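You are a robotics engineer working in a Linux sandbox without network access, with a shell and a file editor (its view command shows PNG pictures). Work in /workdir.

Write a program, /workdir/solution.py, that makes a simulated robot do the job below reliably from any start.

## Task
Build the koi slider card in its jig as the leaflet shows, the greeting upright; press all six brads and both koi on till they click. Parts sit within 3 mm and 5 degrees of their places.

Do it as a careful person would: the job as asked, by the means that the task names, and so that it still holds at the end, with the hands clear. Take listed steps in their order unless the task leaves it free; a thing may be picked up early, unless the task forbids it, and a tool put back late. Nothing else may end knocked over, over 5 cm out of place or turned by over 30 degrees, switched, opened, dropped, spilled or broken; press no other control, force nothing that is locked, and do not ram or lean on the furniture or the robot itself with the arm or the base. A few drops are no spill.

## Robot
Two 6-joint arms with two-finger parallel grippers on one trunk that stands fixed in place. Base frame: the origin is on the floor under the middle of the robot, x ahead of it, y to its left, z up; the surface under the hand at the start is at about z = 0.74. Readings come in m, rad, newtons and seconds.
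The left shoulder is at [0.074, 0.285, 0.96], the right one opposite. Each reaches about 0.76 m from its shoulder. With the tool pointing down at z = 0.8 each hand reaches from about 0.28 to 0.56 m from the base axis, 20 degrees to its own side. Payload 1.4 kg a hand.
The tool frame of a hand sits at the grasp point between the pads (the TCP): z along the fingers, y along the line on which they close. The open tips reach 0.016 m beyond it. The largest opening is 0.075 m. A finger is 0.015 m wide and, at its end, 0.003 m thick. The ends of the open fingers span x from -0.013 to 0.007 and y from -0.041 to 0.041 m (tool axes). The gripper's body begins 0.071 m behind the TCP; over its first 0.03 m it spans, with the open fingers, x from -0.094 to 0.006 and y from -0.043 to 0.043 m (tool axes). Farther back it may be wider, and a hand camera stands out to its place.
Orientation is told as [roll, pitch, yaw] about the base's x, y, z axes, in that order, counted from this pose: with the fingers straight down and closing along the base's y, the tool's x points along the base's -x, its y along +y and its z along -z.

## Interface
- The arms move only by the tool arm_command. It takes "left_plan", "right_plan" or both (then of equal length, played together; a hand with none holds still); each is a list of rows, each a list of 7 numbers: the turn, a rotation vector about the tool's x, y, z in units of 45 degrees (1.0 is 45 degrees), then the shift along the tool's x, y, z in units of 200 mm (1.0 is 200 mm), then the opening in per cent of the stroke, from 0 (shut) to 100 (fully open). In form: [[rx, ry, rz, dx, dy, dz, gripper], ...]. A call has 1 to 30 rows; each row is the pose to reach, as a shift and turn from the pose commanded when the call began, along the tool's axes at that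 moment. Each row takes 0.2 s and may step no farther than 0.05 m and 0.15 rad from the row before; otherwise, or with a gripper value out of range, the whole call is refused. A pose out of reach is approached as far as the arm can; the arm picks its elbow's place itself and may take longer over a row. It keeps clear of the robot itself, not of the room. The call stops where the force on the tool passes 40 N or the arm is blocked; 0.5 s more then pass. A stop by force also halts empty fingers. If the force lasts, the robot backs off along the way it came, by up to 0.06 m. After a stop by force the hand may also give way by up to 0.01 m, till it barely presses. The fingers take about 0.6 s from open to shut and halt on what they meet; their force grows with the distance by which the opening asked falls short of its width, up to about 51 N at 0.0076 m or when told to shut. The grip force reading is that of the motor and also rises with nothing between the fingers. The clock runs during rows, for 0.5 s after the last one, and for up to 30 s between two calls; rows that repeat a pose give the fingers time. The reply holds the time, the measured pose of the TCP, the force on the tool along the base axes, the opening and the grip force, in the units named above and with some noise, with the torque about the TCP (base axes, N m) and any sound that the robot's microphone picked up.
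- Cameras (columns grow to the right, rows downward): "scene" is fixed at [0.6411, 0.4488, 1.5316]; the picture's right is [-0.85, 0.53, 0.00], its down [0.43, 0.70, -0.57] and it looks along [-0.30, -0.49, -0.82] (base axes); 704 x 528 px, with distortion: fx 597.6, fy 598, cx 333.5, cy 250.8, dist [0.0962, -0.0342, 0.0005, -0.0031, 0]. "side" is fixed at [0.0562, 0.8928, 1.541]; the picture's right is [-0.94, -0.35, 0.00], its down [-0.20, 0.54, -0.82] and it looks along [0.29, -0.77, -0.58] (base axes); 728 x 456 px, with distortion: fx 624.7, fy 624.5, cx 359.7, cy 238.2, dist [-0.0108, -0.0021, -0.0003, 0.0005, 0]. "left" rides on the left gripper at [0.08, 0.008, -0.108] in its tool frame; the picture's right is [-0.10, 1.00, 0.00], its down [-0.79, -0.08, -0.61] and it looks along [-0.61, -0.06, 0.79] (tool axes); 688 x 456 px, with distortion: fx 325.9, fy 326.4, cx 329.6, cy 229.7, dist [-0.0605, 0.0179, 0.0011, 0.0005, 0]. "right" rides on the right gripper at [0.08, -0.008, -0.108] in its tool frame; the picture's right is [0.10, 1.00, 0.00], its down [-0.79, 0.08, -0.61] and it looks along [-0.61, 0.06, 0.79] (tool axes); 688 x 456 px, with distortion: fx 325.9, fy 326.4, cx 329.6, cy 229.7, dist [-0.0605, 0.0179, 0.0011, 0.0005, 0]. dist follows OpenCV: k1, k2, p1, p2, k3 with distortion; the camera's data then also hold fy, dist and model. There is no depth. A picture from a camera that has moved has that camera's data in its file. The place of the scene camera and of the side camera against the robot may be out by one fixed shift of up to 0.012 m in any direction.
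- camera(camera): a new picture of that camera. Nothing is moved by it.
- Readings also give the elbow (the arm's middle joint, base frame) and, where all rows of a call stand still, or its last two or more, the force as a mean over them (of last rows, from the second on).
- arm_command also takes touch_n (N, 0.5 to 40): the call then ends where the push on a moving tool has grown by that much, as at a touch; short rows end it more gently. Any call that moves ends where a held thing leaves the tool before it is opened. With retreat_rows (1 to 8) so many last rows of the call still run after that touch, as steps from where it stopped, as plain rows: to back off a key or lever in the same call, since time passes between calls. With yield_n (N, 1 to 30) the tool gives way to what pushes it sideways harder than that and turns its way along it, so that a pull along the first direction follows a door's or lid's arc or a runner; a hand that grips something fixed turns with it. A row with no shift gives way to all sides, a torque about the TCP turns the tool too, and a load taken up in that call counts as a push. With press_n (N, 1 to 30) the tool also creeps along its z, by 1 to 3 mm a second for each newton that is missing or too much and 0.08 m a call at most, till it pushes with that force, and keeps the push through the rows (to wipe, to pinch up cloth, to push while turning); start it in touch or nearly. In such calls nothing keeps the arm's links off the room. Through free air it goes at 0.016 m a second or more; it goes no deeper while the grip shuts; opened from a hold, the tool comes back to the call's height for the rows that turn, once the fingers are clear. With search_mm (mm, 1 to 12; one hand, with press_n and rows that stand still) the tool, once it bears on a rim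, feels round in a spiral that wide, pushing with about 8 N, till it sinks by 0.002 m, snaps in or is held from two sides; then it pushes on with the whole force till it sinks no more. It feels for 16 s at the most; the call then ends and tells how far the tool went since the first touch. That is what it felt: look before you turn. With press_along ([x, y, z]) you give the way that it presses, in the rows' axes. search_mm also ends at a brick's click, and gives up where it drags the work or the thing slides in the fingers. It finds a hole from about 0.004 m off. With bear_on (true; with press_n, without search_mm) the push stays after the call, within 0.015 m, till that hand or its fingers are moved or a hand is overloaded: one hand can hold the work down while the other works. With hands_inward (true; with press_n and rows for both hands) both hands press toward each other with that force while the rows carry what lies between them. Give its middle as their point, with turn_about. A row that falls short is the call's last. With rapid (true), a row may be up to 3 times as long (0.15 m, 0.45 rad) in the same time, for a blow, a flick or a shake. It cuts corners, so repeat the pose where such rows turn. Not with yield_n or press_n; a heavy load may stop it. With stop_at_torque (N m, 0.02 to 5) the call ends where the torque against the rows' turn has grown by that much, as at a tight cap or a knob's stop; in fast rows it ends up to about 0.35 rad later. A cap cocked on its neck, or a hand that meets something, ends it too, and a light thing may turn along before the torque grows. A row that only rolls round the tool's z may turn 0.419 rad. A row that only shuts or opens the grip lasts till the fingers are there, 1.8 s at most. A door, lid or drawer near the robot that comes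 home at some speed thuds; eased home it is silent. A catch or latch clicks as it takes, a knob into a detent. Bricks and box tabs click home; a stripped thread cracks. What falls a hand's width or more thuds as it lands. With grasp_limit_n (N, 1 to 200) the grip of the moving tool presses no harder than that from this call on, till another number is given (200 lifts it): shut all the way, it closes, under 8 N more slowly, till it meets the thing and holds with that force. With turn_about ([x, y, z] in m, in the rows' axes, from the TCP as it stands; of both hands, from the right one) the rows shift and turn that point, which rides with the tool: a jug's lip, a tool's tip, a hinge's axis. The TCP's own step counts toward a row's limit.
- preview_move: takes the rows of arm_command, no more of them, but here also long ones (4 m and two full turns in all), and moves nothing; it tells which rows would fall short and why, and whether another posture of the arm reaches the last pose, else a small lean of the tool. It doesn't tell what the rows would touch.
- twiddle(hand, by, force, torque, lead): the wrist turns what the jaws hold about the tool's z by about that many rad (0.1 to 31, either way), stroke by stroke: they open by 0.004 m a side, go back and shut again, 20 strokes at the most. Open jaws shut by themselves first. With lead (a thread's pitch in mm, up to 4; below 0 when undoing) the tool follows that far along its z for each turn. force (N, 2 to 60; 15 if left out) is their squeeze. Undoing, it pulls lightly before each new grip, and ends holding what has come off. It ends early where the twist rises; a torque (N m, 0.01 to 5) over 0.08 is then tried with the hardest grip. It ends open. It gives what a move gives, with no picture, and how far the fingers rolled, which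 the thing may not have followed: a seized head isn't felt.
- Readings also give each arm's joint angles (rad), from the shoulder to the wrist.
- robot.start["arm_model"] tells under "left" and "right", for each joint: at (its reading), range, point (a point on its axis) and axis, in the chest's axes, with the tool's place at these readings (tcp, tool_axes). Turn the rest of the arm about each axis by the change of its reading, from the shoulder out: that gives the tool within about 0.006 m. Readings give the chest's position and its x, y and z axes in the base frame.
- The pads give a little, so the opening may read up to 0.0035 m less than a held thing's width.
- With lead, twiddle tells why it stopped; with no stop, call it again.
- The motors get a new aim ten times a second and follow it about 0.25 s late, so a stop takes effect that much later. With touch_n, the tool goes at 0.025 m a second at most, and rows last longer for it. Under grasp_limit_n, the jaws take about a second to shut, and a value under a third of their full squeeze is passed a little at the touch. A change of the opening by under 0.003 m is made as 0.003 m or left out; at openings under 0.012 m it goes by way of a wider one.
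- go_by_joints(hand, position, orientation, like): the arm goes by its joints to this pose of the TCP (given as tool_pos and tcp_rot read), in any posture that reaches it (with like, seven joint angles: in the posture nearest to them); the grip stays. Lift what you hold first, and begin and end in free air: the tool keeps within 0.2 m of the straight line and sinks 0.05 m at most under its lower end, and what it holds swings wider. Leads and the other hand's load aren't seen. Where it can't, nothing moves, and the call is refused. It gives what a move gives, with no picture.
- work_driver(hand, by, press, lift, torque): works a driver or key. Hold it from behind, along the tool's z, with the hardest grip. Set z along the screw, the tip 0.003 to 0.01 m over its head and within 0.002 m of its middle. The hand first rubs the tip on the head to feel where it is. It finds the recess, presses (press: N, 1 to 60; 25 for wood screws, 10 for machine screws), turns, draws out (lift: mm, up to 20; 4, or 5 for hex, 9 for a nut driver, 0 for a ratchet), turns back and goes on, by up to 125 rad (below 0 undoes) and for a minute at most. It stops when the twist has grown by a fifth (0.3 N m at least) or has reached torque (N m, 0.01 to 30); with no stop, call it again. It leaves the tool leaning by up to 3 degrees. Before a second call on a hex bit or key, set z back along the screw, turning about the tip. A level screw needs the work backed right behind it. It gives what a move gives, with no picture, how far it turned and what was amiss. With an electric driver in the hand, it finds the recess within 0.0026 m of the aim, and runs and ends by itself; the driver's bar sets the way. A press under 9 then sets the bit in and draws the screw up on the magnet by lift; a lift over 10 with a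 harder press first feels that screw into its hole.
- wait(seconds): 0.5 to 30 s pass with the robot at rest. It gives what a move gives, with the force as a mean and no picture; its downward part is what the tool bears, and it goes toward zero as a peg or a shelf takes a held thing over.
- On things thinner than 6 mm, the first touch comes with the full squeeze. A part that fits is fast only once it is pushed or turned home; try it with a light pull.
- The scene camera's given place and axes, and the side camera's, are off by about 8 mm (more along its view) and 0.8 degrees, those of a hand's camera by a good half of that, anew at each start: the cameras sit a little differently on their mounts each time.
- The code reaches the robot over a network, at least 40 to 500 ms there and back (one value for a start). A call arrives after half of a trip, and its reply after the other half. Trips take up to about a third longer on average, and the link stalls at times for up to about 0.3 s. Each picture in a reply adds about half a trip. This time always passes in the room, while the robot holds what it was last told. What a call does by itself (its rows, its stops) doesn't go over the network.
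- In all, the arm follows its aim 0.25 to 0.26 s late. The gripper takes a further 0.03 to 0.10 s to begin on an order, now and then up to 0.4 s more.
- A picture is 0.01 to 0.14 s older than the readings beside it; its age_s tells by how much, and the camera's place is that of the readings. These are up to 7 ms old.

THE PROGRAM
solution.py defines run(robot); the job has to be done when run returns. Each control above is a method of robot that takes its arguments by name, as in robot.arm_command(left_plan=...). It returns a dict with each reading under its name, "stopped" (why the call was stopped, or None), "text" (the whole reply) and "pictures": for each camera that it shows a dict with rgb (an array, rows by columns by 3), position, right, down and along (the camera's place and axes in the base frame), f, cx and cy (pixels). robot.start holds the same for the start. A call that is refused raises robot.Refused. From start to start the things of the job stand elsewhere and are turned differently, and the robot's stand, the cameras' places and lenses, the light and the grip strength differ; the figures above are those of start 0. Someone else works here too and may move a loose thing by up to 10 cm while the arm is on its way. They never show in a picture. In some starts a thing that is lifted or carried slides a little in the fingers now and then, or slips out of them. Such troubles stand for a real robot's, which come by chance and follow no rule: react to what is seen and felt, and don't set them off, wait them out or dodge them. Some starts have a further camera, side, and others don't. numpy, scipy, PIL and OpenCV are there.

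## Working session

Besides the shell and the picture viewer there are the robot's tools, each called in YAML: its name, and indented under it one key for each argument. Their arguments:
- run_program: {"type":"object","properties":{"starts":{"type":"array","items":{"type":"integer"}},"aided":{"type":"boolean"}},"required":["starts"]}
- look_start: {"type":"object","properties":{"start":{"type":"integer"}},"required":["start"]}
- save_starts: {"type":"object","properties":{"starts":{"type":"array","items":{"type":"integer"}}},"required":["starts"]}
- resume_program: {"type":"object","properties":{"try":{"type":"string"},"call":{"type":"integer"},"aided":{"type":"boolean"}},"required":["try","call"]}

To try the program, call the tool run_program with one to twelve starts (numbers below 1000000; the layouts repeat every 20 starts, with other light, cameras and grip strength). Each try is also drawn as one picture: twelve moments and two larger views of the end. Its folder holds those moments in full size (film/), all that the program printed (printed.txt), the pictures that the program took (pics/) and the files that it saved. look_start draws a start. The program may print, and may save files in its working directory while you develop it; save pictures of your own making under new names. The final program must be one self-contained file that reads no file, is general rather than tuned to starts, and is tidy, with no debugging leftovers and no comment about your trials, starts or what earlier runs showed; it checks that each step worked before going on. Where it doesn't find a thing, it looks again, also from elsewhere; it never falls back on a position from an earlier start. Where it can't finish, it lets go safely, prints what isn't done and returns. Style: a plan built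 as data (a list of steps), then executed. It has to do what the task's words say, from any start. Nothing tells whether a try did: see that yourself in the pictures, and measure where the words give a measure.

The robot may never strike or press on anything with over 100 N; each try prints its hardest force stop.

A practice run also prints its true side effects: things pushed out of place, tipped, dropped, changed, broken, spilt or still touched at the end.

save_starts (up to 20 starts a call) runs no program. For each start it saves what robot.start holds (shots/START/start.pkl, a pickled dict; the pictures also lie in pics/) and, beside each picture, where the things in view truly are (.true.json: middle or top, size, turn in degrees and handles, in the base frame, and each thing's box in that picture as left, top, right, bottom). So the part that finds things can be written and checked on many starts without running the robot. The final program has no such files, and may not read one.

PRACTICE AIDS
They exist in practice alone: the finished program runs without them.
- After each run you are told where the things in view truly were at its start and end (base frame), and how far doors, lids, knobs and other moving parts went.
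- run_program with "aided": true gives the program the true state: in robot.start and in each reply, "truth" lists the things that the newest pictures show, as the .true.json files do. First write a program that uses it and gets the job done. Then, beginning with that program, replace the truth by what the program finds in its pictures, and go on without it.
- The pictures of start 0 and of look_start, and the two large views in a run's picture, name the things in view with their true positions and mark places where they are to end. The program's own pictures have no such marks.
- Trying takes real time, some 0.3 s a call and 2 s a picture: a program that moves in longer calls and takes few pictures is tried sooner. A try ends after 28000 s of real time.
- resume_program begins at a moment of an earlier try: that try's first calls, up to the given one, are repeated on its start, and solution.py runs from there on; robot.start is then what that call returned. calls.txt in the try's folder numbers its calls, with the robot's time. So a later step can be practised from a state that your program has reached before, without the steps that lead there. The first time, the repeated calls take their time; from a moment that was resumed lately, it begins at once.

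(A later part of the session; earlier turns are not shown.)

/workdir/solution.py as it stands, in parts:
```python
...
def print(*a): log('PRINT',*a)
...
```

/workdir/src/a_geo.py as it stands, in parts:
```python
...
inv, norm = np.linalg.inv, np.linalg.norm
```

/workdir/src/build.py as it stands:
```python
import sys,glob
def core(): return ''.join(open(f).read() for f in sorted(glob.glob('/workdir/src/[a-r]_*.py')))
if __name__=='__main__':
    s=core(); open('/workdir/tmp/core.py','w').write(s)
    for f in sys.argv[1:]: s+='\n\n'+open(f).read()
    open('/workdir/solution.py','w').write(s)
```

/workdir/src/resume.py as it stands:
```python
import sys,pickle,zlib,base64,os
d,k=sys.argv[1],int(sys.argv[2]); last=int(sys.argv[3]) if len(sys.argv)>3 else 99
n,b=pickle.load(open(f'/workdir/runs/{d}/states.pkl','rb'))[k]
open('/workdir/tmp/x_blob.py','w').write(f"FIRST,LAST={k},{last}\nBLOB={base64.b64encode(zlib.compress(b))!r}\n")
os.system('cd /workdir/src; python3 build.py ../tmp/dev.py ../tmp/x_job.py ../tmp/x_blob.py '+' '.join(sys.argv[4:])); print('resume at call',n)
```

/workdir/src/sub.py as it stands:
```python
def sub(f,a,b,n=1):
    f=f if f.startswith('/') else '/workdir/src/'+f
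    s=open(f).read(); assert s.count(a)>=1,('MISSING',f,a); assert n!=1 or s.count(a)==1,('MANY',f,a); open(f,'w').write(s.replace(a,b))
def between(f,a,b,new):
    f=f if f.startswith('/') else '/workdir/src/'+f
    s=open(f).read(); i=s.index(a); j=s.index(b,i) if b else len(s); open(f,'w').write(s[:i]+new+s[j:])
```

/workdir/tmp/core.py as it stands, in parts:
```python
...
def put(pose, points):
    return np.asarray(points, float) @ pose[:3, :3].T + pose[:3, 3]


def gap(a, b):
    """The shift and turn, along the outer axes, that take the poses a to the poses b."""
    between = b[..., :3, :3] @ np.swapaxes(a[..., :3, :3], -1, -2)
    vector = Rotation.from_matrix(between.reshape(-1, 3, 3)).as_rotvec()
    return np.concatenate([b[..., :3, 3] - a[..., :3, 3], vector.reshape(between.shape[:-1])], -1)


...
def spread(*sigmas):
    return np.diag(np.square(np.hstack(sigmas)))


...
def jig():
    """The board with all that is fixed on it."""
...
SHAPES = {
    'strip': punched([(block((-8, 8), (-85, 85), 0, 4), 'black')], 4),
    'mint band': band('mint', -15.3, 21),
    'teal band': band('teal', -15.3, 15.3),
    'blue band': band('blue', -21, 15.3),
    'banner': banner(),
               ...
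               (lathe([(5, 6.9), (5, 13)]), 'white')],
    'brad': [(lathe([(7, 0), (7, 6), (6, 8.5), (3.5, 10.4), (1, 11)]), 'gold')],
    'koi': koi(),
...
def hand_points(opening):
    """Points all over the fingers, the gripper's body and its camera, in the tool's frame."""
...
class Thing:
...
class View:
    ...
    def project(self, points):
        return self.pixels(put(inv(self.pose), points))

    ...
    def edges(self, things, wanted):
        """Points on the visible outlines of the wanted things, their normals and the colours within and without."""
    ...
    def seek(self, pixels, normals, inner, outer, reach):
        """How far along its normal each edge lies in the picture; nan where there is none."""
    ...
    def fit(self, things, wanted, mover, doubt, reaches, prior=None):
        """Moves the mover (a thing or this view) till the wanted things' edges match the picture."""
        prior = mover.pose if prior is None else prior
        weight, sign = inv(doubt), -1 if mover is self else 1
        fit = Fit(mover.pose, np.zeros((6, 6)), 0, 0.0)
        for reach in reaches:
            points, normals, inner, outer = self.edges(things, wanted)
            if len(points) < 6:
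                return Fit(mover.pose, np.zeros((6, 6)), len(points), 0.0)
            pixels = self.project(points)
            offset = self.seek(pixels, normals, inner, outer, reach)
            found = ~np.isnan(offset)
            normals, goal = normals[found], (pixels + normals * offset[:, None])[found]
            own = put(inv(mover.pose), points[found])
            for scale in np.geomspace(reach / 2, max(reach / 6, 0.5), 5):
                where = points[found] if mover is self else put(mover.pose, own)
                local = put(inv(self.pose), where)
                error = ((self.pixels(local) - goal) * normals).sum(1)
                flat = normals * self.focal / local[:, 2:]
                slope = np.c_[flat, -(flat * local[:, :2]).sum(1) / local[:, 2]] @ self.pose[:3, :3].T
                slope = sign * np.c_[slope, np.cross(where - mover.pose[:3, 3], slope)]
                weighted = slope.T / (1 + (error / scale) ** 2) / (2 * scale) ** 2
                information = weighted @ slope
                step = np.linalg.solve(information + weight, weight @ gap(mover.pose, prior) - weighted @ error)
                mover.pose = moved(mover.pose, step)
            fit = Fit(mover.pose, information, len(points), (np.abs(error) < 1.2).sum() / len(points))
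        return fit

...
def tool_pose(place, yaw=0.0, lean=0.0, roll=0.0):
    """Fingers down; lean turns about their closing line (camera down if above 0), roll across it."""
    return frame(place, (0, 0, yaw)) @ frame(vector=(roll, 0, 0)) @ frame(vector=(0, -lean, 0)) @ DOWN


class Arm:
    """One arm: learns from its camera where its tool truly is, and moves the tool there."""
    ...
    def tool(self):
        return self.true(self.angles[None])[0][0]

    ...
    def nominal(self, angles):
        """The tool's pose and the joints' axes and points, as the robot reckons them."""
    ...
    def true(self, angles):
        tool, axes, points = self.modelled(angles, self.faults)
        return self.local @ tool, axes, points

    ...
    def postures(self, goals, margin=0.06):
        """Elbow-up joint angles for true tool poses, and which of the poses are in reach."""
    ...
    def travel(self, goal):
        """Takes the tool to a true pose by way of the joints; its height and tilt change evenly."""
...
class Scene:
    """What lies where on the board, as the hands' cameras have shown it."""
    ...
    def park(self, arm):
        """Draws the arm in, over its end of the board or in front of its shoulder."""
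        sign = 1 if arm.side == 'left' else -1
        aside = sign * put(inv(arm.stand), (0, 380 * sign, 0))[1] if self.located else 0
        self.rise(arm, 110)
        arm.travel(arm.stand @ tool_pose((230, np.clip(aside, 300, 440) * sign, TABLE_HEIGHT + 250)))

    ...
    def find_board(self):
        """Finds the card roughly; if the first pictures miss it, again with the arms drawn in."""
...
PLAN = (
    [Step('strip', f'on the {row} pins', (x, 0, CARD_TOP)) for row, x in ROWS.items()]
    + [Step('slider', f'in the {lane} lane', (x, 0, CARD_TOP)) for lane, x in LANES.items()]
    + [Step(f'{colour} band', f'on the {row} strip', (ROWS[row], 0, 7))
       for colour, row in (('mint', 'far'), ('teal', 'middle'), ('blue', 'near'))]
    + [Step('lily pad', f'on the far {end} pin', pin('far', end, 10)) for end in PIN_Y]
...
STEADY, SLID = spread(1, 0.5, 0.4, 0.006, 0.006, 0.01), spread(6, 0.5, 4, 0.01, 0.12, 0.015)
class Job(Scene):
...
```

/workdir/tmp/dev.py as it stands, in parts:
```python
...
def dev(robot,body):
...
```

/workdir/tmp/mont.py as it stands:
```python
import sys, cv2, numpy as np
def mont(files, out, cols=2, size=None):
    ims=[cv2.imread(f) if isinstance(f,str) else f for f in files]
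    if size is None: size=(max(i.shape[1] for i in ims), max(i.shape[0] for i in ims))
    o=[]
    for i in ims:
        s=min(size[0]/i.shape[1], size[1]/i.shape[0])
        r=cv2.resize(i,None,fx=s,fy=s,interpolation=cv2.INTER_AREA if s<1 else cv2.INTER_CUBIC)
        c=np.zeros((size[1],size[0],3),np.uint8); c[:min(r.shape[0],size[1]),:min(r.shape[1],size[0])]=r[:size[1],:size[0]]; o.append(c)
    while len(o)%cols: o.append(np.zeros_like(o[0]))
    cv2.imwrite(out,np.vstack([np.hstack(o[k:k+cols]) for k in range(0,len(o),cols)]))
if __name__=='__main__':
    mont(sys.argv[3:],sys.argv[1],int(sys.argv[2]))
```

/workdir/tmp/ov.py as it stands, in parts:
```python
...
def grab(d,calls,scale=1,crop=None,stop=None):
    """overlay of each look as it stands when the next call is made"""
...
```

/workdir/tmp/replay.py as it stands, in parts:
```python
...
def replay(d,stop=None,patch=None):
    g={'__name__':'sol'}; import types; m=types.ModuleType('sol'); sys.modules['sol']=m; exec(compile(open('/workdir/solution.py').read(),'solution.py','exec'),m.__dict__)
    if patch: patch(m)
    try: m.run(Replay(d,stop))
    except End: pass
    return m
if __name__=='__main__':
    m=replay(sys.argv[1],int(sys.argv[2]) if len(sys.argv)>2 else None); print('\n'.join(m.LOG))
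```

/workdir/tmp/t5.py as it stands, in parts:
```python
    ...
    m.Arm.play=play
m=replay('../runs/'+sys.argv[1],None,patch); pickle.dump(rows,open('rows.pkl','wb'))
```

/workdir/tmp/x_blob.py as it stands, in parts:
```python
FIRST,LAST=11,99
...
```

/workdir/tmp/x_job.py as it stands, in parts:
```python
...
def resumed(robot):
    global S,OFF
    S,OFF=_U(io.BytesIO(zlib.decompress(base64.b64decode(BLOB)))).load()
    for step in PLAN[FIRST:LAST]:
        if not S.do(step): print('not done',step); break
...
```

```bash
cd /workdir/src; python3 build.py ../tmp/dev.py ../tmp/x_job.py; cd ../tmp; cat > ov2.py <<'E'
from ov import *
d,calls,kind=sys.argv[1],eval(sys.argv[2]),sys.argv[3]; rad=int(sys.argv[4]) if len(sys.argv)>4 else 32
def crop(m):
    if m.S.held: return m.S.held.pose[:3,3]+(0,0,4),rad
    t=m.S.working.tool[:3,3]; return min((p for p in m.S.things if p.kind==kind),key=lambda p:np.linalg.norm(p.pose[:3,3]-t)).pose[:3,3]+(0,0,4),rad
m,ims=grab('../runs/'+d,calls,192//rad,crop); mont(ims,'m1.png',3)
E
grep "fit brad" ../runs/020_start2/log.txt | cut -c1-40; grep "fit brad" ../runs/020_start0/log.txt | cut -c1-40; time python3 ov2.py 020_start2 '[452,458,464,468,473]' brad; cp m1.png m2.png
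```

```text
452   fit brad seen 59 sup 1.00 [-166 -4
458   fit brad seen 59 sup 0.97 [-166.1 
464   fit brad seen 19 sup 0.89 [-166 -4
468   fit brad seen 19 sup 0.68 [43.3 74
468   fit brad seen 19 sup 0.89 [43.5 76
473   fit brad seen 16 sup 0.88 [44 73.7
473   fit brad seen 16 sup 0.75 [44.2 75
477   fit brad seen 59 sup 0.98 [-174.1 
482   fit brad seen 59 sup 0.93 [-174.1 
488   fit brad seen 27 sup 0.70 [-174.4 
492   fit brad seen 27 sup 0.89 [43.6 71
492   fit brad seen 23 sup 1.00 [41.4 72
497   fit brad seen 26 sup 0.62 [44.2 74
497   fit brad seen 20 sup 0.55 [42.9 75
real	0m52.892s
user	0m52.814s
sys	0m0.711s
```

View /workdir/tmp/m2.png

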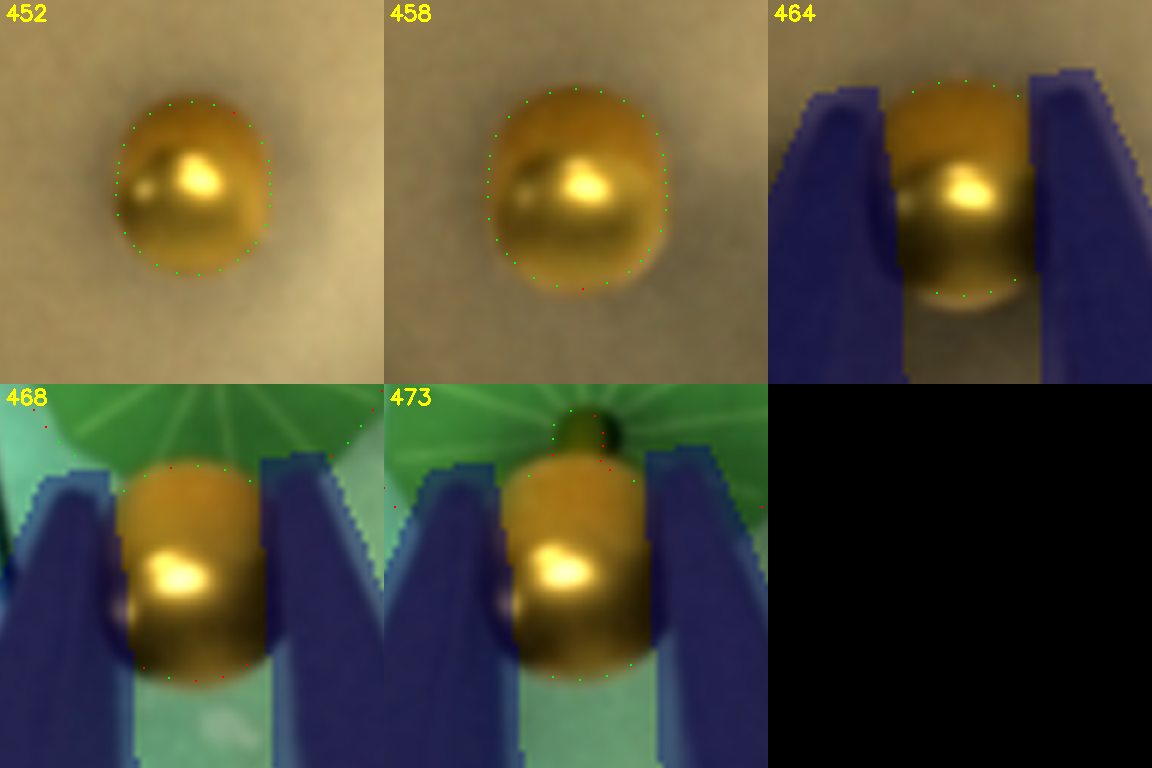

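```bash
cd /workdir/tmp; cat > looks.py <<'E'
"""python3 looks.py DIR : replays and stores every look (needs matching solution.py)"""
from replay import *
import numpy as np,copy
def collect(d):
    out=[]
    def patch(m):
        ol=m.Scene.look
        def look(self,arm):
            v=ol(self,arm)
            if v is not None:
                out.append(dict(n=m.REC.n,img=v.image.clip(0,255).astype(np.uint8),hidden=np.packbits(v.hidden),pose=v.pose.copy(),focal=v.focal,centre=v.centre,tool=arm.tool,
                    things=[(t.kind,t.pose.copy(),t is self.held,t in self.built) for t in self.things[1:]],truth=m.REC.truth))
            return v
        m.Scene.look=look
    replay('../runs/'+d,None,patch); pickle.dump(out,open(f'looks_{d}.pkl','wb')); print(len(out))
def load(d):
    import core
    for L in pickle.load(open(f'looks_{d}.pkl','rb')):
        v=object.__new__(core.View); v.image=L['img'].astype(np.float32); v.pose,v.focal,v.centre=L['pose'],L['focal'],L['centre']
        v.hidden=np.unpackbits(L['hidden'])[:v.image[...,0].size].reshape(v.image.shape[:2])>0
        th=[core.Thing('jig',core.jig(),np.eye(4))]
        for k,p,h,b in L['things']:
            t=core.Thing(k,core.SHAPES[k],p); t.held,t.built=h,b; th.append(t)
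        yield L['n'],v,th,L
if __name__=='__main__': collect(sys.argv[1])
E
python3 looks.py 020_start2 & python3 looks.py 020_start0; wait
cat > bs.py <<'E'
from looks import load
from core import *
import core
from scipy.optimize import least_squares
np.set_printoptions(precision=2,suppress=True)
obs=[]
for d in('020_start2','020_start0'):
    for n,v,th,L in load(d):
        for t in th[1:]:
            if t.kind=='brad' and not t.held and norm(t.pose[:3,3]-v.pose[:3,3])<230:
                f=v.fit(th,[t],t,spread(3,3,0.01,1e-3,1e-3,1e-4),(5,3))
                if f.seen<40 or f.support<0.7: continue
                p,nr,ci,co=v.edges(th,[t]); px=v.project(p); o=v.seek(px,nr,ci,co,3); k=~np.isnan(o)
                obs.append((v,t.pose[:3,3].copy(),(px+nr*o[:,None])[k],nr[k]))
print(len(obs))
def shape(r,h,c): 
    a=np.linspace(0,np.pi/2,12); b=np.arange(72)*np.pi/36
    prof=[(r,0)]+[(r*np.cos(x),h+c*np.sin(x)) for x in a]
    return np.vstack([np.c_[q*np.cos(b),q*np.sin(b),np.full(72,z)] for q,z in prof])
def res(x):
    S=shape(*x[:3]); out=[]
    for v,p,g,nr in obs:
        e=(v.project(S+p)@nr.T).max(0)-(g*nr).sum(1)+x[3]
        e-=nr@np.linalg.lstsq(nr,e,rcond=None)[0]; out.append(e)
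    return np.concatenate(out)
print(np.std(res([7,6,5,0])))
r=least_squares(res,[7,6,5,0],loss='soft_l1',f_scale=0.4); print(r.x,np.std(r.fun))
r=least_squares(lambda x:res([7,*x]),[6,5,0],loss='soft_l1',f_scale=0.4); print(r.x,np.std(r.fun))
E
python3 bs.py; python3 - <<'E'
import json,glob
for t in json.load(open(glob.glob('/workdir/shots/0/pics/*scene.true.json')[0]))['things']:
    if any(k in t['name'] for k in('brad','koi','slider','lily')): print({k:v for k,v in t.items() if k!='box'})
E
```

```text
93
93
53
0.6645254177770664
[ 6.83  7.75  4.05 -0.15] 0.5731347232184834
[ 7.62  4.5  -0.48] 0.5764508756420739
{'name': 'lily pad', 'centre': [0.327, -0.245, 0.76], 'size': [0.034, 0.032, 0.003], 'yaw': -90.0, 'tilt': 0, 'foot_top_z': [0.759, 0.762]}
{'name': 'white slider', 'centre': [0.383, -0.036, 0.755], 'size': [0.026, 0.026, 0.013], 'yaw': -130.0, 'tilt': 0, 'foot_top_z': [0.749, 0.762]}
{'name': 'lily pad', 'centre': [0.327, -0.345, 0.76], 'size': [0.034, 0.032, 0.003], 'yaw': -90.0, 'tilt': 0, 'foot_top_z': [0.759, 0.762]}
{'name': 'white slider', 'centre': [0.382, 0.015, 0.755], 'size': [0.026, 0.026, 0.013], 'yaw': 57.0, 'tilt': 0, 'foot_top_z': [0.749, 0.762]}
{'name': 'orange koi', 'centre': [0.397, -0.242, 0.761], 'size': [0.051, 0.023, 0.009], 'yaw': -90.0, 'tilt': 0, 'foot_top_z': [0.757, 0.766]}
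{'name': 'orange koi', 'centre': [0.397, -0.342, 0.761], 'size': [0.051, 0.023, 0.009], 'yaw': -90.0, 'tilt': 0, 'foot_top_z': [0.757, 0.766]}
{'name': 'gold brad', 'centre': [0.39, -0.174, 0.754], 'size': [0.014, 0.014, 0.011], 'yaw': -125.0, 'tilt': 0, 'foot_top_z': [0.749, 0.76]}
{'name': 'gold brad', 'centre': [0.598, 0.039, 0.745], 'size': [0.014, 0.014, 0.011], 'yaw': -145.0, 'tilt': 0, 'foot_top_z': [0.74, 0.751]}
{'name': 'gold brad', 'centre': [0.313, -0.137, 0.754], 'size': [0.014, 0.014, 0.011], 'yaw': -117.0, 'tilt': 0, 'foot_top_z': [0.749, 0.76]}
```

```bash
cd /workdir/src; python3 - <<'E'
from sub import *
sub('b_shapes.py',"[(7, 0), (7, 6), (6, 8.5), (3.5, 10.4), (1, 11)]","[(7, 0), (7, 7.8), (6, 9.8), (3.5, 11.1), (1, 11.5)]")
sub('c_view.py',"""                weighted = slope.T / (1 + (error / scale) ** 2) / (2 * scale) ** 2
""","""                trust = 1 / (1 + (error / scale) ** 2) / (2 * scale) ** 2
                # Blur may swell or shrink an outline as a whole; that tells nothing of the pose.
                weighted = (slope - trust @ slope / (trust.sum() + 3)).T * trust
""")
E
python3 build.py ../tmp/dev.py ../tmp/x_job.py; cd ../tmp; cat > hl.py <<'E'
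from looks import load
from core import *
np.set_printoptions(precision=1,suppress=True)
for d in('020_start2','020_start0'):
    for n,v,th,L in load(d):
        for t in th[1:]:
            if t.held:
                ax=np.kron(np.eye(2),L['tool'][:3,:3]); p=t.pose; o=[x for x in th if x is not t]+[t]; s=''
                for D,r in((STEADY,(5,3,3)),(SLID,(20,12,6,3,3))):
                    t.pose=p; f=v.fit(o,[t],t,ax@D@ax.T,r); s+=' | %3d %.2f %s'%(f.seen,f.support,(ax.T@gap(p,t.pose)*[1,1,1,57,57,57])[[0,1,2,4]])
                print(n,t.kind[:6],s)
E
python3 hl.py | awk 'NR%3!=1' | cut -c1-100
```

```text
65 strip  |  52 0.98 [ 0. -0.  0.  0.] |  67 0.99 [ 0.1 -0.  -0.3  0.2]
96 strip  |  52 0.88 [-0.   0.   0.1  0.1] |  56 0.93 [0.1 0.3 2.4 2.2]
133 strip  |  53 1.00 [-0.   0.   0.   0.1] |  53 1.00 [ 0.  -0.  -0.2  0.2]
139 strip  |  53 0.94 [0. 0. 0. 0.] |  83 0.90 [ 0.   0.  -0.  -0.1]
179 slider  |  52 0.94 [-0.1 -0.  -0.   0. ] |  52 0.96 [ 0.3 -0.  -0.6  1. ]
207 slider  |  38 0.97 [-0.1  0.1 -0.   0. ] |  38 0.97 [ 0.4  0.  -1.  -0.3]
225 slider  |  48 0.96 [-0.1 -0.  -0.  -0. ] |  47 0.98 [ 0.3 -0.  -0.9 -0.9]
228 slider  |  47 0.98 [-0.1  0.  -0.  -0. ] |  47 0.96 [ 0.4 -0.  -0.9 -0.7]
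262 mint b  |  79 0.70 [ 0.1 -0.1  0.1  0.1] |  77 0.84 [ 1.3  0.1 -2.5  1.3]
292 teal b  |  92 0.87 [ 0.   0.1 -0.2  0.1] |  91 0.95 [ 0.2  0.1 -0.8  0.4]
328 blue b  |  83 0.94 [-0.  -0.  -0.   0.1] |  81 0.95 [ 0.1  0.  -0.4  0.3]
335 blue b  |  82 0.71 [-0.  -0.  -0.1  0.1] |  82 0.72 [ 0.   0.  -0.2  0.1]
369 lily p  |  70 1.00 [ 0.   0.1 -0.  -0. ] |  70 0.99 [-0.1  0.1  0.1 -0.3]
398 lily p  |  67 0.99 [ 0. -0. -0.  0.] |  67 0.99 [ 0.1 -0.  -0.2  0.3]
433 banner  |  71 1.00 [ 0.  -0.   0.   0.2] |  72 1.00 [ 0.3  0.  -0.8  0.6]
438 banner  |  71 0.99 [-0.1  0.1  0.   0.2] |  71 1.00 [ 0.1  0.1 -0.5  0.4]
473 brad  |  15 0.73 [ 0.2  0.1  0.  -0. ] |  16 0.62 [ 0.6  0.1 -0.3  0. ]
61 strip  |  33 0.97 [-0.  0. -0. -0.] |  33 0.97 [ 0.2 -0.  -0.5 -0.6]
105 strip  |  55 0.95 [-0.  0. -0. -0.] |  55 0.95 [-0.   0.   0.  -0.1]
111 strip  |  55 0.91 [-0.   0.   0.   0.1] |  55 1.00 [ 0.3  0.  -0.9  0.4]
151 strip  |  55 0.75 [-0.  0.  0.  0.] |  55 0.93 [ 1.   0.1 -3.4  2. ]
183 slider  |  43 0.88 [ 0.  0. -0.  0.] |  43 0.88 [ 0.4  0.  -0.6  0. ]
219 slider  |  46 0.96 [-0.  0. -0. -0.] |  45 0.93 [ 0.5 -0.  -1.2 -1.3]
226 slider  |  54 1.00 [-0.1 -0.  -0.   0. ] |  54 1.00 [ 0.2 -0.1 -0.6 -0.7]
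259 mint b  |  74 0.88 [-0.1 -0.  -0.1 -0.1] |  75 0.89 [ 0.   0.  -0.5 -0.1]
292 teal b  |  93 0.94 [ 0.1 -0.  -0.2  0.1] |  91 0.93 [ 0.2 -0.  -0.5  0.1]
329 blue b  |  85 0.95 [ 0. -0. -0.  0.] |  85 0.95 [ 0.  -0.  -0.1  0. ]
335 blue b  |  83 0.71 [ 0.1  0.1 -0.1  0.1] |  83 0.72 [ 0.2  0.1 -0.6  0.2]
369 lily p  |  70 0.97 [-0.1 -0.1 -0.  -0. ] |  71 0.99 [-0.2 -0.   0.2 -0.1]
406 lily p  |  68 0.94 [-0.  0. -0. -0.] |  68 0.94 [-0.1  0.1  0.  -0.1]
423 lily p  |  68 0.99 [ 0.  0. -0.  0.] |  68 0.99 [-0.   0.  -0.   0.1]
427 lily p  |  68 0.99 [ 0. -0.  0. -0.] |  68 0.99 [-0.1 -0.   0.2 -0.3]
462 banner  |  73 0.99 [-0.1  0.1  0.   0.2] |  73 1.00 [ 0.   0.1 -0.4  0.4]
492 brad  |  24 1.00 [ 0.6 -0.4  0.1  0. ] |  25 1.00 [ 0.5 -0.3  0.4  2.3]
```

```bash
cd /workdir/src; python3 - <<'E'
from sub import *
sub('/workdir/tmp/x_job.py',"    for step in PLAN[FIRST:LAST]:","    for t in S.things[1:]: t.solids=SHAPES[t.kind]\n    for step in PLAN[FIRST:LAST]:")
E
python3 resume.py 020_start2 11
```

```text
resume at call 450
```

resume_program:
  try: "020_start2"
  call: 450
  aided: true

```text
start 2: the program ran to its end; ended at 830 s after 97 calls; force stops 0; side effects: none; picture: runs/022_start2/film.png
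truly, at the start (base frame, m): black spacer strip middle [0.459, -0.3, 0.761], turned -90.0 degrees; black spacer strip middle [0.411, -0.3, 0.761], turned -90.0 degrees; black spacer strip middle [0.363, -0.3, 0.761], turned -90.0 degrees; mint green inked band middle [0.372, 0.19, 0.76], turned -90.0 degrees; teal inked band middle [0.297, 0.19, 0.76], turned -90.0 degrees; blue inked band middle [0.447, 0.19, 0.76], turned -90.0 degrees; greeting banner middle [0.227, 0.19, 0.76], turned -90.0 degrees; lily pad middle [0.227, -0.245, 0.76], turned -90.0 degrees; white slider middle [0.27, 0.017, 0.755], turned 124.0 degrees; lily pad middle [0.227, -0.345, 0.76], turned -90.0 degrees; white slider middle [0.27, -0.095, 0.755], turned -90.0 degrees; orange koi middle [0.297, -0.242, 0.761], turned -90.0 degrees; orange koi middle [0.297, -0.342, 0.761], turned -90.0 degrees; gold brad middle [0.169, -0.03, 0.745], turned -104.0 degrees; gold brad middle [0.182, -0.296, 0.754], turned -109.0 degrees; gold brad middle [0.221, -0.101, 0.754], turned 60.0 degrees
truly, at the end (base frame, m): mint green inked band middle [0.431, -0.055, 0.757], turned -90.0 degrees; teal inked band middle [0.387, -0.055, 0.757], turned -90.0 degrees; blue inked band middle [0.343, -0.054, 0.757], turned -90.0 degrees; greeting banner middle [0.343, -0.055, 0.76], turned -90.0 degrees; lily pad middle [0.432, 0.019, 0.76], turned -88.0 degrees; white slider middle [0.365, -0.054, 0.758], turned 95.0 degrees; lily pad middle [0.431, -0.129, 0.76], turned -90.0 degrees; white slider middle [0.41, -0.054, 0.758], turned -105.0 degrees; orange koi middle [0.297, -0.242, 0.761], turned -90.0 degrees; orange koi middle [0.297, -0.342, 0.761], turned -90.0 degrees; gold brad middle [0.169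, -0.03, 0.745], turned -104.0 degrees; gold brad middle [0.182, -0.296, 0.754], turned -109.0 degrees; gold brad middle [0.431, 0.019, 0.768], turned 30.0 degrees; gold brad middle [0.247, -0.392, 0.754], turned -69.0 degrees; gold brad middle [0.431, -0.129, 0.768], turned 164.0 degrees; gold brad middle [0.214, -0.393, 0.754], turned -6.0 degrees
```

```bash
cd /workdir; cat runs/022_start2/log.txt | grep -v " cam " | cut -c1-150 | head -70; grep "known brad" runs/020_start2/log.txt
```

```text
  0 ##### step 11 brad on the far left pin
  0 === brad left at [-166.2 -45.7 0 0 0 0] spin -150 hold [0 0.8 17.5 0 0 90] seat [44 74 13 0 0 -180] 2.8s
  2   fit brad seen 63 sup 1.00 [-166.2 -46.6 0 0 0 -150] moved [-0.1 -0.9 0 0 0 0] TRUE-est [0.2 0.6 -0.2] y60 t0
  6   lower left -0.7 calls 4 miss [1 -1.1 0.7 -4 -1.8 1.4] lag 1.5 Fz 0.3
  7   fit brad seen 62 sup 0.82 [-166.1 -46.3 0 0 0 -150] moved [0.1 0.3 0 0 0 0] TRUE-est [0.1 0.3 -0.2] y60 t0
 11   lower left 0.2 calls 4 miss [0.2 0 -0.2 2 2.2 2.7] lag 0.8 Fz 0.1
 12   grip 0 width 13.0 force 26.0
 13   fit brad seen 19 sup 0.95 [-167.4 -45.9 -0.1 0 0 -150] moved [-1.3 0.4 0 0 0 0] TRUE-est [0.4 -0.1 0.8] y60 t0
 17   fit brad seen 19 sup 1.00 [42.2 71.6 47.3 0.1 0.3 -179.9] moved [-0.1 -0.4 0 0.1 0 0] TRUE-est [-0.2 0.4 0.4] y30 t0
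 22   lower left -3.4 calls 5 miss [0.5 0.4 3.4 1.4 -5 0.6] lag -0.5 Fz -0.5
 23   fit brad seen 15 sup 0.87 [43.8 74.4 25.4 0 -0.2 180] moved [0 0.2 0 0 0 0] TRUE-est [-0.8 -0.4 0.3] y30 t1
 23   fit brad seen 15 sup 0.87 [43.8 74.8 25.9 -0.6 -0.2 180] moved [0 0.7 0.5 10.7 0 0] TRUE-est [-0.8 -0.8 -0.2] y30 t1
 38   lower left 0.8 calls 15 miss [-0.3 1 -0.8 -1.7 9.8 -6.9] lag 13.4 Fz 4.5
 39   grip 0 width 12.7 force 58.0
 40   press 10 F [0.0, 0.0, 9.6] tool [44.2 73.2 29.7 0.1 -0.1 -89.7] w 12.7
 41    >> heard: snap
 41   press 14 F [-0.5, 0.3, 14.5] tool [43.8 73.4 28.3 -0.5 0 -89.6] w 12.7
 42   press 0 F [-1.0, 1.1, 1.7] tool [44.5 74.4 30.2 0 -0.1 -89.9] w 12.7
 43   grip 19 width 18.6 force 0.1
 45   grip 75 width 75.0 force 0.3
 46   fit brad seen 63 sup 1.00 [44 73.9 13 0 0 180] moved [0 -0.1 0 0 0 0] TRUE-est [0 0.1 0.8] y30 t0
 46 ##### step 12 brad on the far right pin
 46 === brad right at [-162.1 -250.2 0 0 0 0] spin -90 hold [0 0.8 17.5 0 0 90] seat [44 -74 13 0 0 -60] 2.0s
 50   fit brad seen 63 sup 0.81 [-161.4 -249.2 0 0 0 -90] moved [0.6 1.1 0 0 0 0] TRUE-est [0.4 0.2 -0.3] y134 t0
 54   lower left -1.1 calls 4 miss [1.1 -0.1 1.1 -0.1 1.4 -0.4] lag -0.5 Fz -0.1
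 55   fit brad seen 63 sup 0.79 [-161.2 -250 0 0 0 -90] moved [0.2 -0.9 0 0 0 0] TRUE-est [0.2 1 -0.3] y134 t0
 59   lower left -0.1 calls 4 miss [-0.4 -0.2 0.1 -3.1 2.5 0.7] lag 0.6 Fz 0.9
 60   grip 0 width 13.0 force 27.0
 61   fit brad seen 20 sup 0.00 [-161.2 -250 0 0 0 -90] moved [0 0 0 0 0 0] TRUE-est [0.2 0 0.7] y134 t1
 65   fit brad seen 19 sup 1.00 [45.8 -73.8 47.1 0.5 0 -60.4] moved [0.1 0.4 0 -0.2 0 0] TRUE-est [-0.8 -0.2 0.6] y163 t1
 69   lower left -0.9 calls 4 miss [-0.3 -0.1 0.9 1.6 -0.5 -0.5] lag 1.3 Fz 0.2
 70   fit brad seen 16 sup 0.69 [43.4 -73.3 28.3 0 -0.1 -59.9] moved [-0.3 -0.2 0 0 0 0] TRUE-est [-0.4 0.3 0.4] y164 t1
 70   fit brad seen 16 sup 0.69 [42.8 -73.7 29.2 -1 -0.1 -59.9] moved [-1 -0.6 0.8 -9 15.5 0] TRUE-est [0.2 0.6 -0.4] y164 t1
 84   lower left 0.7 calls 14 miss [-0.3 -0.1 -0.7 -0.5 2.9 3.4] lag 11.2 Fz 5.0
 85   grip 0 width 12.7 force 58.4
 86   press 10 F [-0.8, 0.0, 9.8] tool [44.8 -73.4 30.2 0.3 0 30.1] w 12.7
 87   press 14 F [0.6, -0.5, 13.9] tool [44.1 -72.5 29.5 0.2 0.1 30.2] w 12.7
 88    >> heard: snap
 88   press 17 F [-0.4, 0.0, 16.1] tool [44.2 -72.6 28.3 0.1 0.8 30.3] w 12.7
 89   press 0 F [-2.0, -1.2, 0.6] tool [44.5 -72.9 31.8 -0.1 0.5 30.2] w 12.7
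 90   grip 19 width 18.9 force 0.1
 92   grip 75 width 75.0 force 0.0
 93   fit brad seen 63 sup 0.63 [44.5 -74 13 0 0 -60] moved [0.5 0 0 0.1 0 0] TRUE-est [-0.5 0 0.8] y164 t0
 93 ##### step 13 brad on the middle left pin
 93 === brad right at [-206.3 -242.7 0 0 0 0] spin -90 hold [0 0.8 17.5 0 0 90] seat [0 74 10 0 0 -75] 1.5s
 94    >> right hand out of reach, approached as far as the arm can: row 12 (row 12: the arm would meet the robot's body; short by 0.016 m and 0.017 r
 94 PRINT the right arm was stopped (out of reach)
 94 === brad right at [-206.3 -242.7 0 0 0 -90] spin 0 hold [0 0.8 17.5 0 0 90] seat [0 74 10 0 0 -75] 1.5s
 95    >> right hand out of reach, approached as far as the arm can: row 1 (row 1: the arm would meet the robot's body; short by 0.018 m and 0.035 rad
 95 PRINT the right arm was stopped (out of reach)
 95 === brad right at [-206.3 -242.7 0 0 0 -90] spin 0 hold [0 0.8 17.5 0 0 90] seat [0 74 10 0 0 -75] 1.6s
 96    >> right hand out of reach, approached as far as the arm can: row 1 (row 1: the arm would meet the robot's body; short by 0.017 m and 0.035 rad
 96 PRINT the right arm was stopped (out of reach)
 96 === brad right at [-206.3 -242.7 0 0 0 -90] spin 0 hold [0 0.8 17.5 0 0 90] seat [0 74 10 0 0 -75] 1.5s
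 97    >> right hand out of reach, approached as far as the arm can: row 1 (row 1: the arm would meet the robot's body; short by 0.018 m and 0.035 rad
 97 PRINT the right arm was stopped (out of reach)
 97 PRINT not done Step(kind='brad', where='on the middle left pin', seat=(0, 74, 10), click=True)
 97 cpu 14 real 119
 44    known brad [-166.2 -45.7 0 0 0 0] 60 TRUE-est [0.2 -0.3 0] y60 t0
 44    known brad [-218.7 25.4 -9 0 0 0] 59 TRUE-est [0.7 -0.4 0] y-104 t0
 44    known brad [-140.9 -338.5 0 0 0 0] 59 
 44    known brad [-162.1 -250.2 0 0 0 0] 59 
 44    known brad [-174.2 -339.5 0 0 0 0] 59 
 44    known brad [-206.3 -242.7 0 0 0 0] 61 TRUE-est [1.3 1.7 0] y-109 t0
```

```bash
cd /workdir; grep ">> right" runs/022_start2/log.txt | head -1; cd tmp; cat > x_prev.py <<'E'
def body(robot):
    S=Job(robot); S.find_board(); rng=np.random.default_rng(0); out=[]
    for a in S.arms:
        sg=1 if a.side=='left' else -1
        a.travel(a.stand@tool_pose((330,285*sg,850)))
        k=0
        while k<150:
            r,b=rng.uniform(60,260),rng.uniform(-1.7,0.9)*sg
            T=tool_pose((74+r*np.cos(b),285*sg+r*np.sin(b),rng.uniform(755,860)),b+rng.uniform(-2,2),rng.uniform(-0.55,0.7),rng.uniform(-0.3,0.3))
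            q,ok=a.postures([a.stand@T],0)
            if not ok[0] or T[0,3]<130: continue
            k+=1; st=gap(np.eye(4),inv(a.command)@T)
            rep=robot.preview_move(**{a.side+'_plan':[[*(st[3:]/(np.pi/4)).tolist(),*(st[:3]/200).tolist(),100]]})
            out.append((a.side,T,q[0],{k:v for k,v in rep.items() if k!='pictures'}))
        S.park(a)
    pickle.dump(out,open('prev.pkl','wb'))
def run(robot): dev(robot,body)
E
cd ../src; python3 build.py ../tmp/dev.py ../tmp/x_prev.py
```

```text
 94    >> right hand out of reach, approached as far as the arm can: row 12 (row 12: the arm would meet the robot's body; short by 0.016 m and 0.017 rad)
```

run_program:
  starts: [2]

```text
start 2: the program ran to its end; ended at 83 s after 308 calls; force stops 0; side effects: none; picture: runs/023_start2/film.png
truly, at the start (base frame, m): black spacer strip middle [0.459, -0.3, 0.761], turned -90.0 degrees; black spacer strip middle [0.411, -0.3, 0.761], turned -90.0 degrees; black spacer strip middle [0.363, -0.3, 0.761], turned -90.0 degrees; mint green inked band middle [0.372, 0.19, 0.76], turned -90.0 degrees; teal inked band middle [0.297, 0.19, 0.76], turned -90.0 degrees; blue inked band middle [0.447, 0.19, 0.76], turned -90.0 degrees; greeting banner middle [0.227, 0.19, 0.76], turned -90.0 degrees; lily pad middle [0.227, -0.245, 0.76], turned -90.0 degrees; white slider middle [0.27, 0.017, 0.755], turned 124.0 degrees; lily pad middle [0.227, -0.345, 0.76], turned -90.0 degrees; white slider middle [0.27, -0.095, 0.755], turned -90.0 degrees; orange koi middle [0.297, -0.242, 0.761], turned -90.0 degrees; orange koi middle [0.297, -0.342, 0.761], turned -90.0 degrees; gold brad middle [0.169, -0.03, 0.745], turned -104.0 degrees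; gold brad middle [0.182, -0.296, 0.754], turned -109.0 degrees; gold brad middle [0.221, -0.101, 0.754], turned 60.0 degrees
truly, at the end (base frame, m): black spacer strip middle [0.459, -0.3, 0.761], turned -90.0 degrees; black spacer strip middle [0.411, -0.3, 0.761], turned -90.0 degrees; black spacer strip middle [0.363, -0.3, 0.761], turned -90.0 degrees; mint green inked band middle [0.372, 0.19, 0.76], turned -90.0 degrees; teal inked band middle [0.297, 0.19, 0.76], turned -90.0 degrees; blue inked band middle [0.447, 0.19, 0.76], turned -90.0 degrees; greeting banner middle [0.227, 0.19, 0.76], turned -90.0 degrees; lily pad middle [0.227, -0.245, 0.76], turned -90.0 degrees; white slider middle [0.27, 0.017, 0.755], turned 124.0 degrees; lily pad middle [0.227, -0.345, 0.76], turned -90.0 degrees; white slider middle [0.27, -0.095, 0.755], turned -90.0 degrees; orange koi middle [0.297, -0.242, 0.761], turned -90.0 degrees; orange koi middle [0.297, -0.342, 0.761], turned -90.0 degrees; gold brad middle [0.169, -0.03, 0.745], turned -104.0 degrees; gold brad middle [0.182, -0.296, 0.754], turned -109.0 degrees; gold brad middle [0.221, -0.101, 0.754], turned 60.0 degrees
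```

```bash
cd /workdir/tmp; cat > pv.py <<'E'
import pickle,re,collections
from core import *
np.set_printoptions(precision=0,suppress=True,linewidth=160)
out=pickle.load(open('../runs/023_start2/prev.pkl','rb'))
c=collections.Counter(); ex={}
for s,T,q,r in out:
    t=re.sub(r'[-\d.]+','#',r['text']); c[t]+=1; ex[t]=r
for t,n in c.most_common(): print(n,t[:330])
print(ex[c.most_common()[0][0]])
start=pickle.load(open('../runs/023_start2/rec.pkl','rb'))[0]
class R: pass
r=R(); r.start=start; A={s:Arm(r,s) for s in('left','right')}; print(A['left'].points, np.degrees(A['left'].limits).T)
rows=[]
for s,T,q,r in out:
    a=A[s]; bad='body' in r['text'] or 'itself' in r['text']; pts=a.nominal(q[None])[2][0]; sh=a.points[0]
    H=put(T,hand_points(75)); cam=put(T,(80,0,-108))
    rows.append((bad,norm((pts[3]-sh)[:2]),norm((pts[4]-sh)[:2]),norm((H-sh)[:,:2],axis=1).min(),np.degrees(q[2]),np.degrees(q[1]),H[:,0].min(),T[2,3],abs(T[1,3]),T[0,3],np.degrees(q[3]),np.degrees(q[5])))
rows=np.array(rows); print(rows[:,0].sum())
for j,n in enumerate(['wr3','wr4','hand','elb','sh','minx','z','y','x','q3','q5'],1):
    print(n,'bad',np.percentile(rows[rows[:,0]>0,j],[0,10,50,90,100]),'ok',np.percentile(rows[rows[:,0]==0,j],[0,10,50,90,100]))
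pickle.dump(rows,open('rows.pkl','wb'))
E
python3 pv.py
```

```text
143 every row is in reach
68 right hand would fall short: row # (row #: the arm would meet the robot's body; short by # m and # rad; no clear posture reaches the last pose from here)
54 left hand would fall short: row # (row #: the arm would meet the robot's body; short by # m and # rad; no clear posture reaches the last pose from here)
18 right hand would fall short: row # (row #: the arm would meet the robot's body; short by # m and # rad; no clear posture reaches the last pose from here; it does with the tool turned by [#, #, #] rad about the base axes)
17 left hand would fall short: row # (row #: the arm would meet the robot's body; short by # m and # rad; no clear posture reaches the last pose from here; it does with the tool turned by [#, #, #] rad about the base axes)
{'stopped': None, 'text': 'every row is in reach', 'every row is in reach': ''}
[[  60.  300.  919.]
 [  73.  285.  960.]
 [ 149.  199. 1198.]
 [ 316.   10. 1202.]
 [ 342.  -20. 1128.]
 [ 316.   10. 1092.]] [[-146.  -86.   22.  -86.    4. -116.]
 [ 171.  116.  173.   86.  176.  116.]]
157.0
wr3 bad [  9. 106. 180. 254. 387.] ok [116. 168. 256. 332. 401.]
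wr4 bad [ 73. 145. 208. 280. 394.] ok [191. 223. 289. 352. 396.]
hand bad [  6.  21.  68. 149. 232.] ok [ 44.  88. 146. 198. 227.]
elb bad [101. 137. 154. 167. 173.] ok [ 99. 117. 136. 152. 164.]
sh bad [-79. -30.  -1.  21.  41.] ok [-29. -10.  13.  33.  48.]
minx bad [-19.  34.  84. 134. 160.] ok [ 66. 116. 174. 240. 274.]
z bad [755. 762. 808. 845. 859.] ok [755. 765. 810. 852. 860.]
y bad [ 44. 111. 267. 371. 421.] ok [ 91. 147. 245. 406. 475.]
x bad [131. 141. 168. 216. 283.] ok [170. 209. 253. 304. 329.]
q3 bad [-6. 11. 35. 54. 69.] ok [-5. 15. 37. 59. 70.]
q5 bad [-111.  -85.    1.   78.  104.] ok [-112.  -83.   11.   93.  116.]
```

```bash
cd /workdir/tmp; cat > pv2.py <<'E'
import pickle,re
from core import *
from scipy.optimize import differential_evolution as de
np.set_printoptions(precision=0,suppress=True,linewidth=160)
out=pickle.load(open('../runs/023_start2/prev.pkl','rb'))
start=pickle.load(open('../runs/023_start2/rec.pkl','rb'))[0]
class R: pass
r=R(); r.start=start; A={s:Arm(r,s) for s in('left','right')}
P=[];B=[];Q=[];SH=[]
for s,T,q,r in out:
    a=A[s]; pts=a.nominal(q[None])[2][0]; sg=1 if s=='left' else -1
    H=np.vstack([put(T,[(0,0,10),(-94,0,-85),(80,0,-108),(0,0,-100),(0,45,-85),(0,-45,-85)]),pts[3],pts[4],(pts[2]+pts[3])/2,pts[2]]); H[:,1]*=sg
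    P.append(H); B.append('body' in r['text']); Q.append(q); m=re.search(r'short by ([\d.]+)',r['text']); SH.append(float(m.group(1)) if m else 0)
P=np.array(P);B=np.array(B);Q=np.array(Q);SH=np.array(SH)
names='tip flank cam mid s1 s2 w3 w4 fore elbow'.split()
im=np.full((2*420,5*300,3),255,np.uint8)
for k,n in enumerate(names):
    ox,oy=k%5*300,k//5*420; cv2.putText(im,n,(ox+5,oy+15),0,0.5,(0,0,0))
    for x in (0,100,200,300): cv2.line(im,(ox+int(x*0.7)+20,oy+20),(ox+int(x*0.7)+20,oy+410),(220,220,220))
    cv2.circle(im,(ox+20+52,oy+20+200),6,(255,0,0),1)
    for p,b in zip(P[:,k],B): cv2.circle(im,(ox+20+int(p[0]*0.7),oy+20+int(p[1]*0.7)),2,(0,0,255) if b else (0,160,0),-1)
cv2.imwrite('m1.png',im)
E
python3 pv2.py
```

```text
(no output)
```

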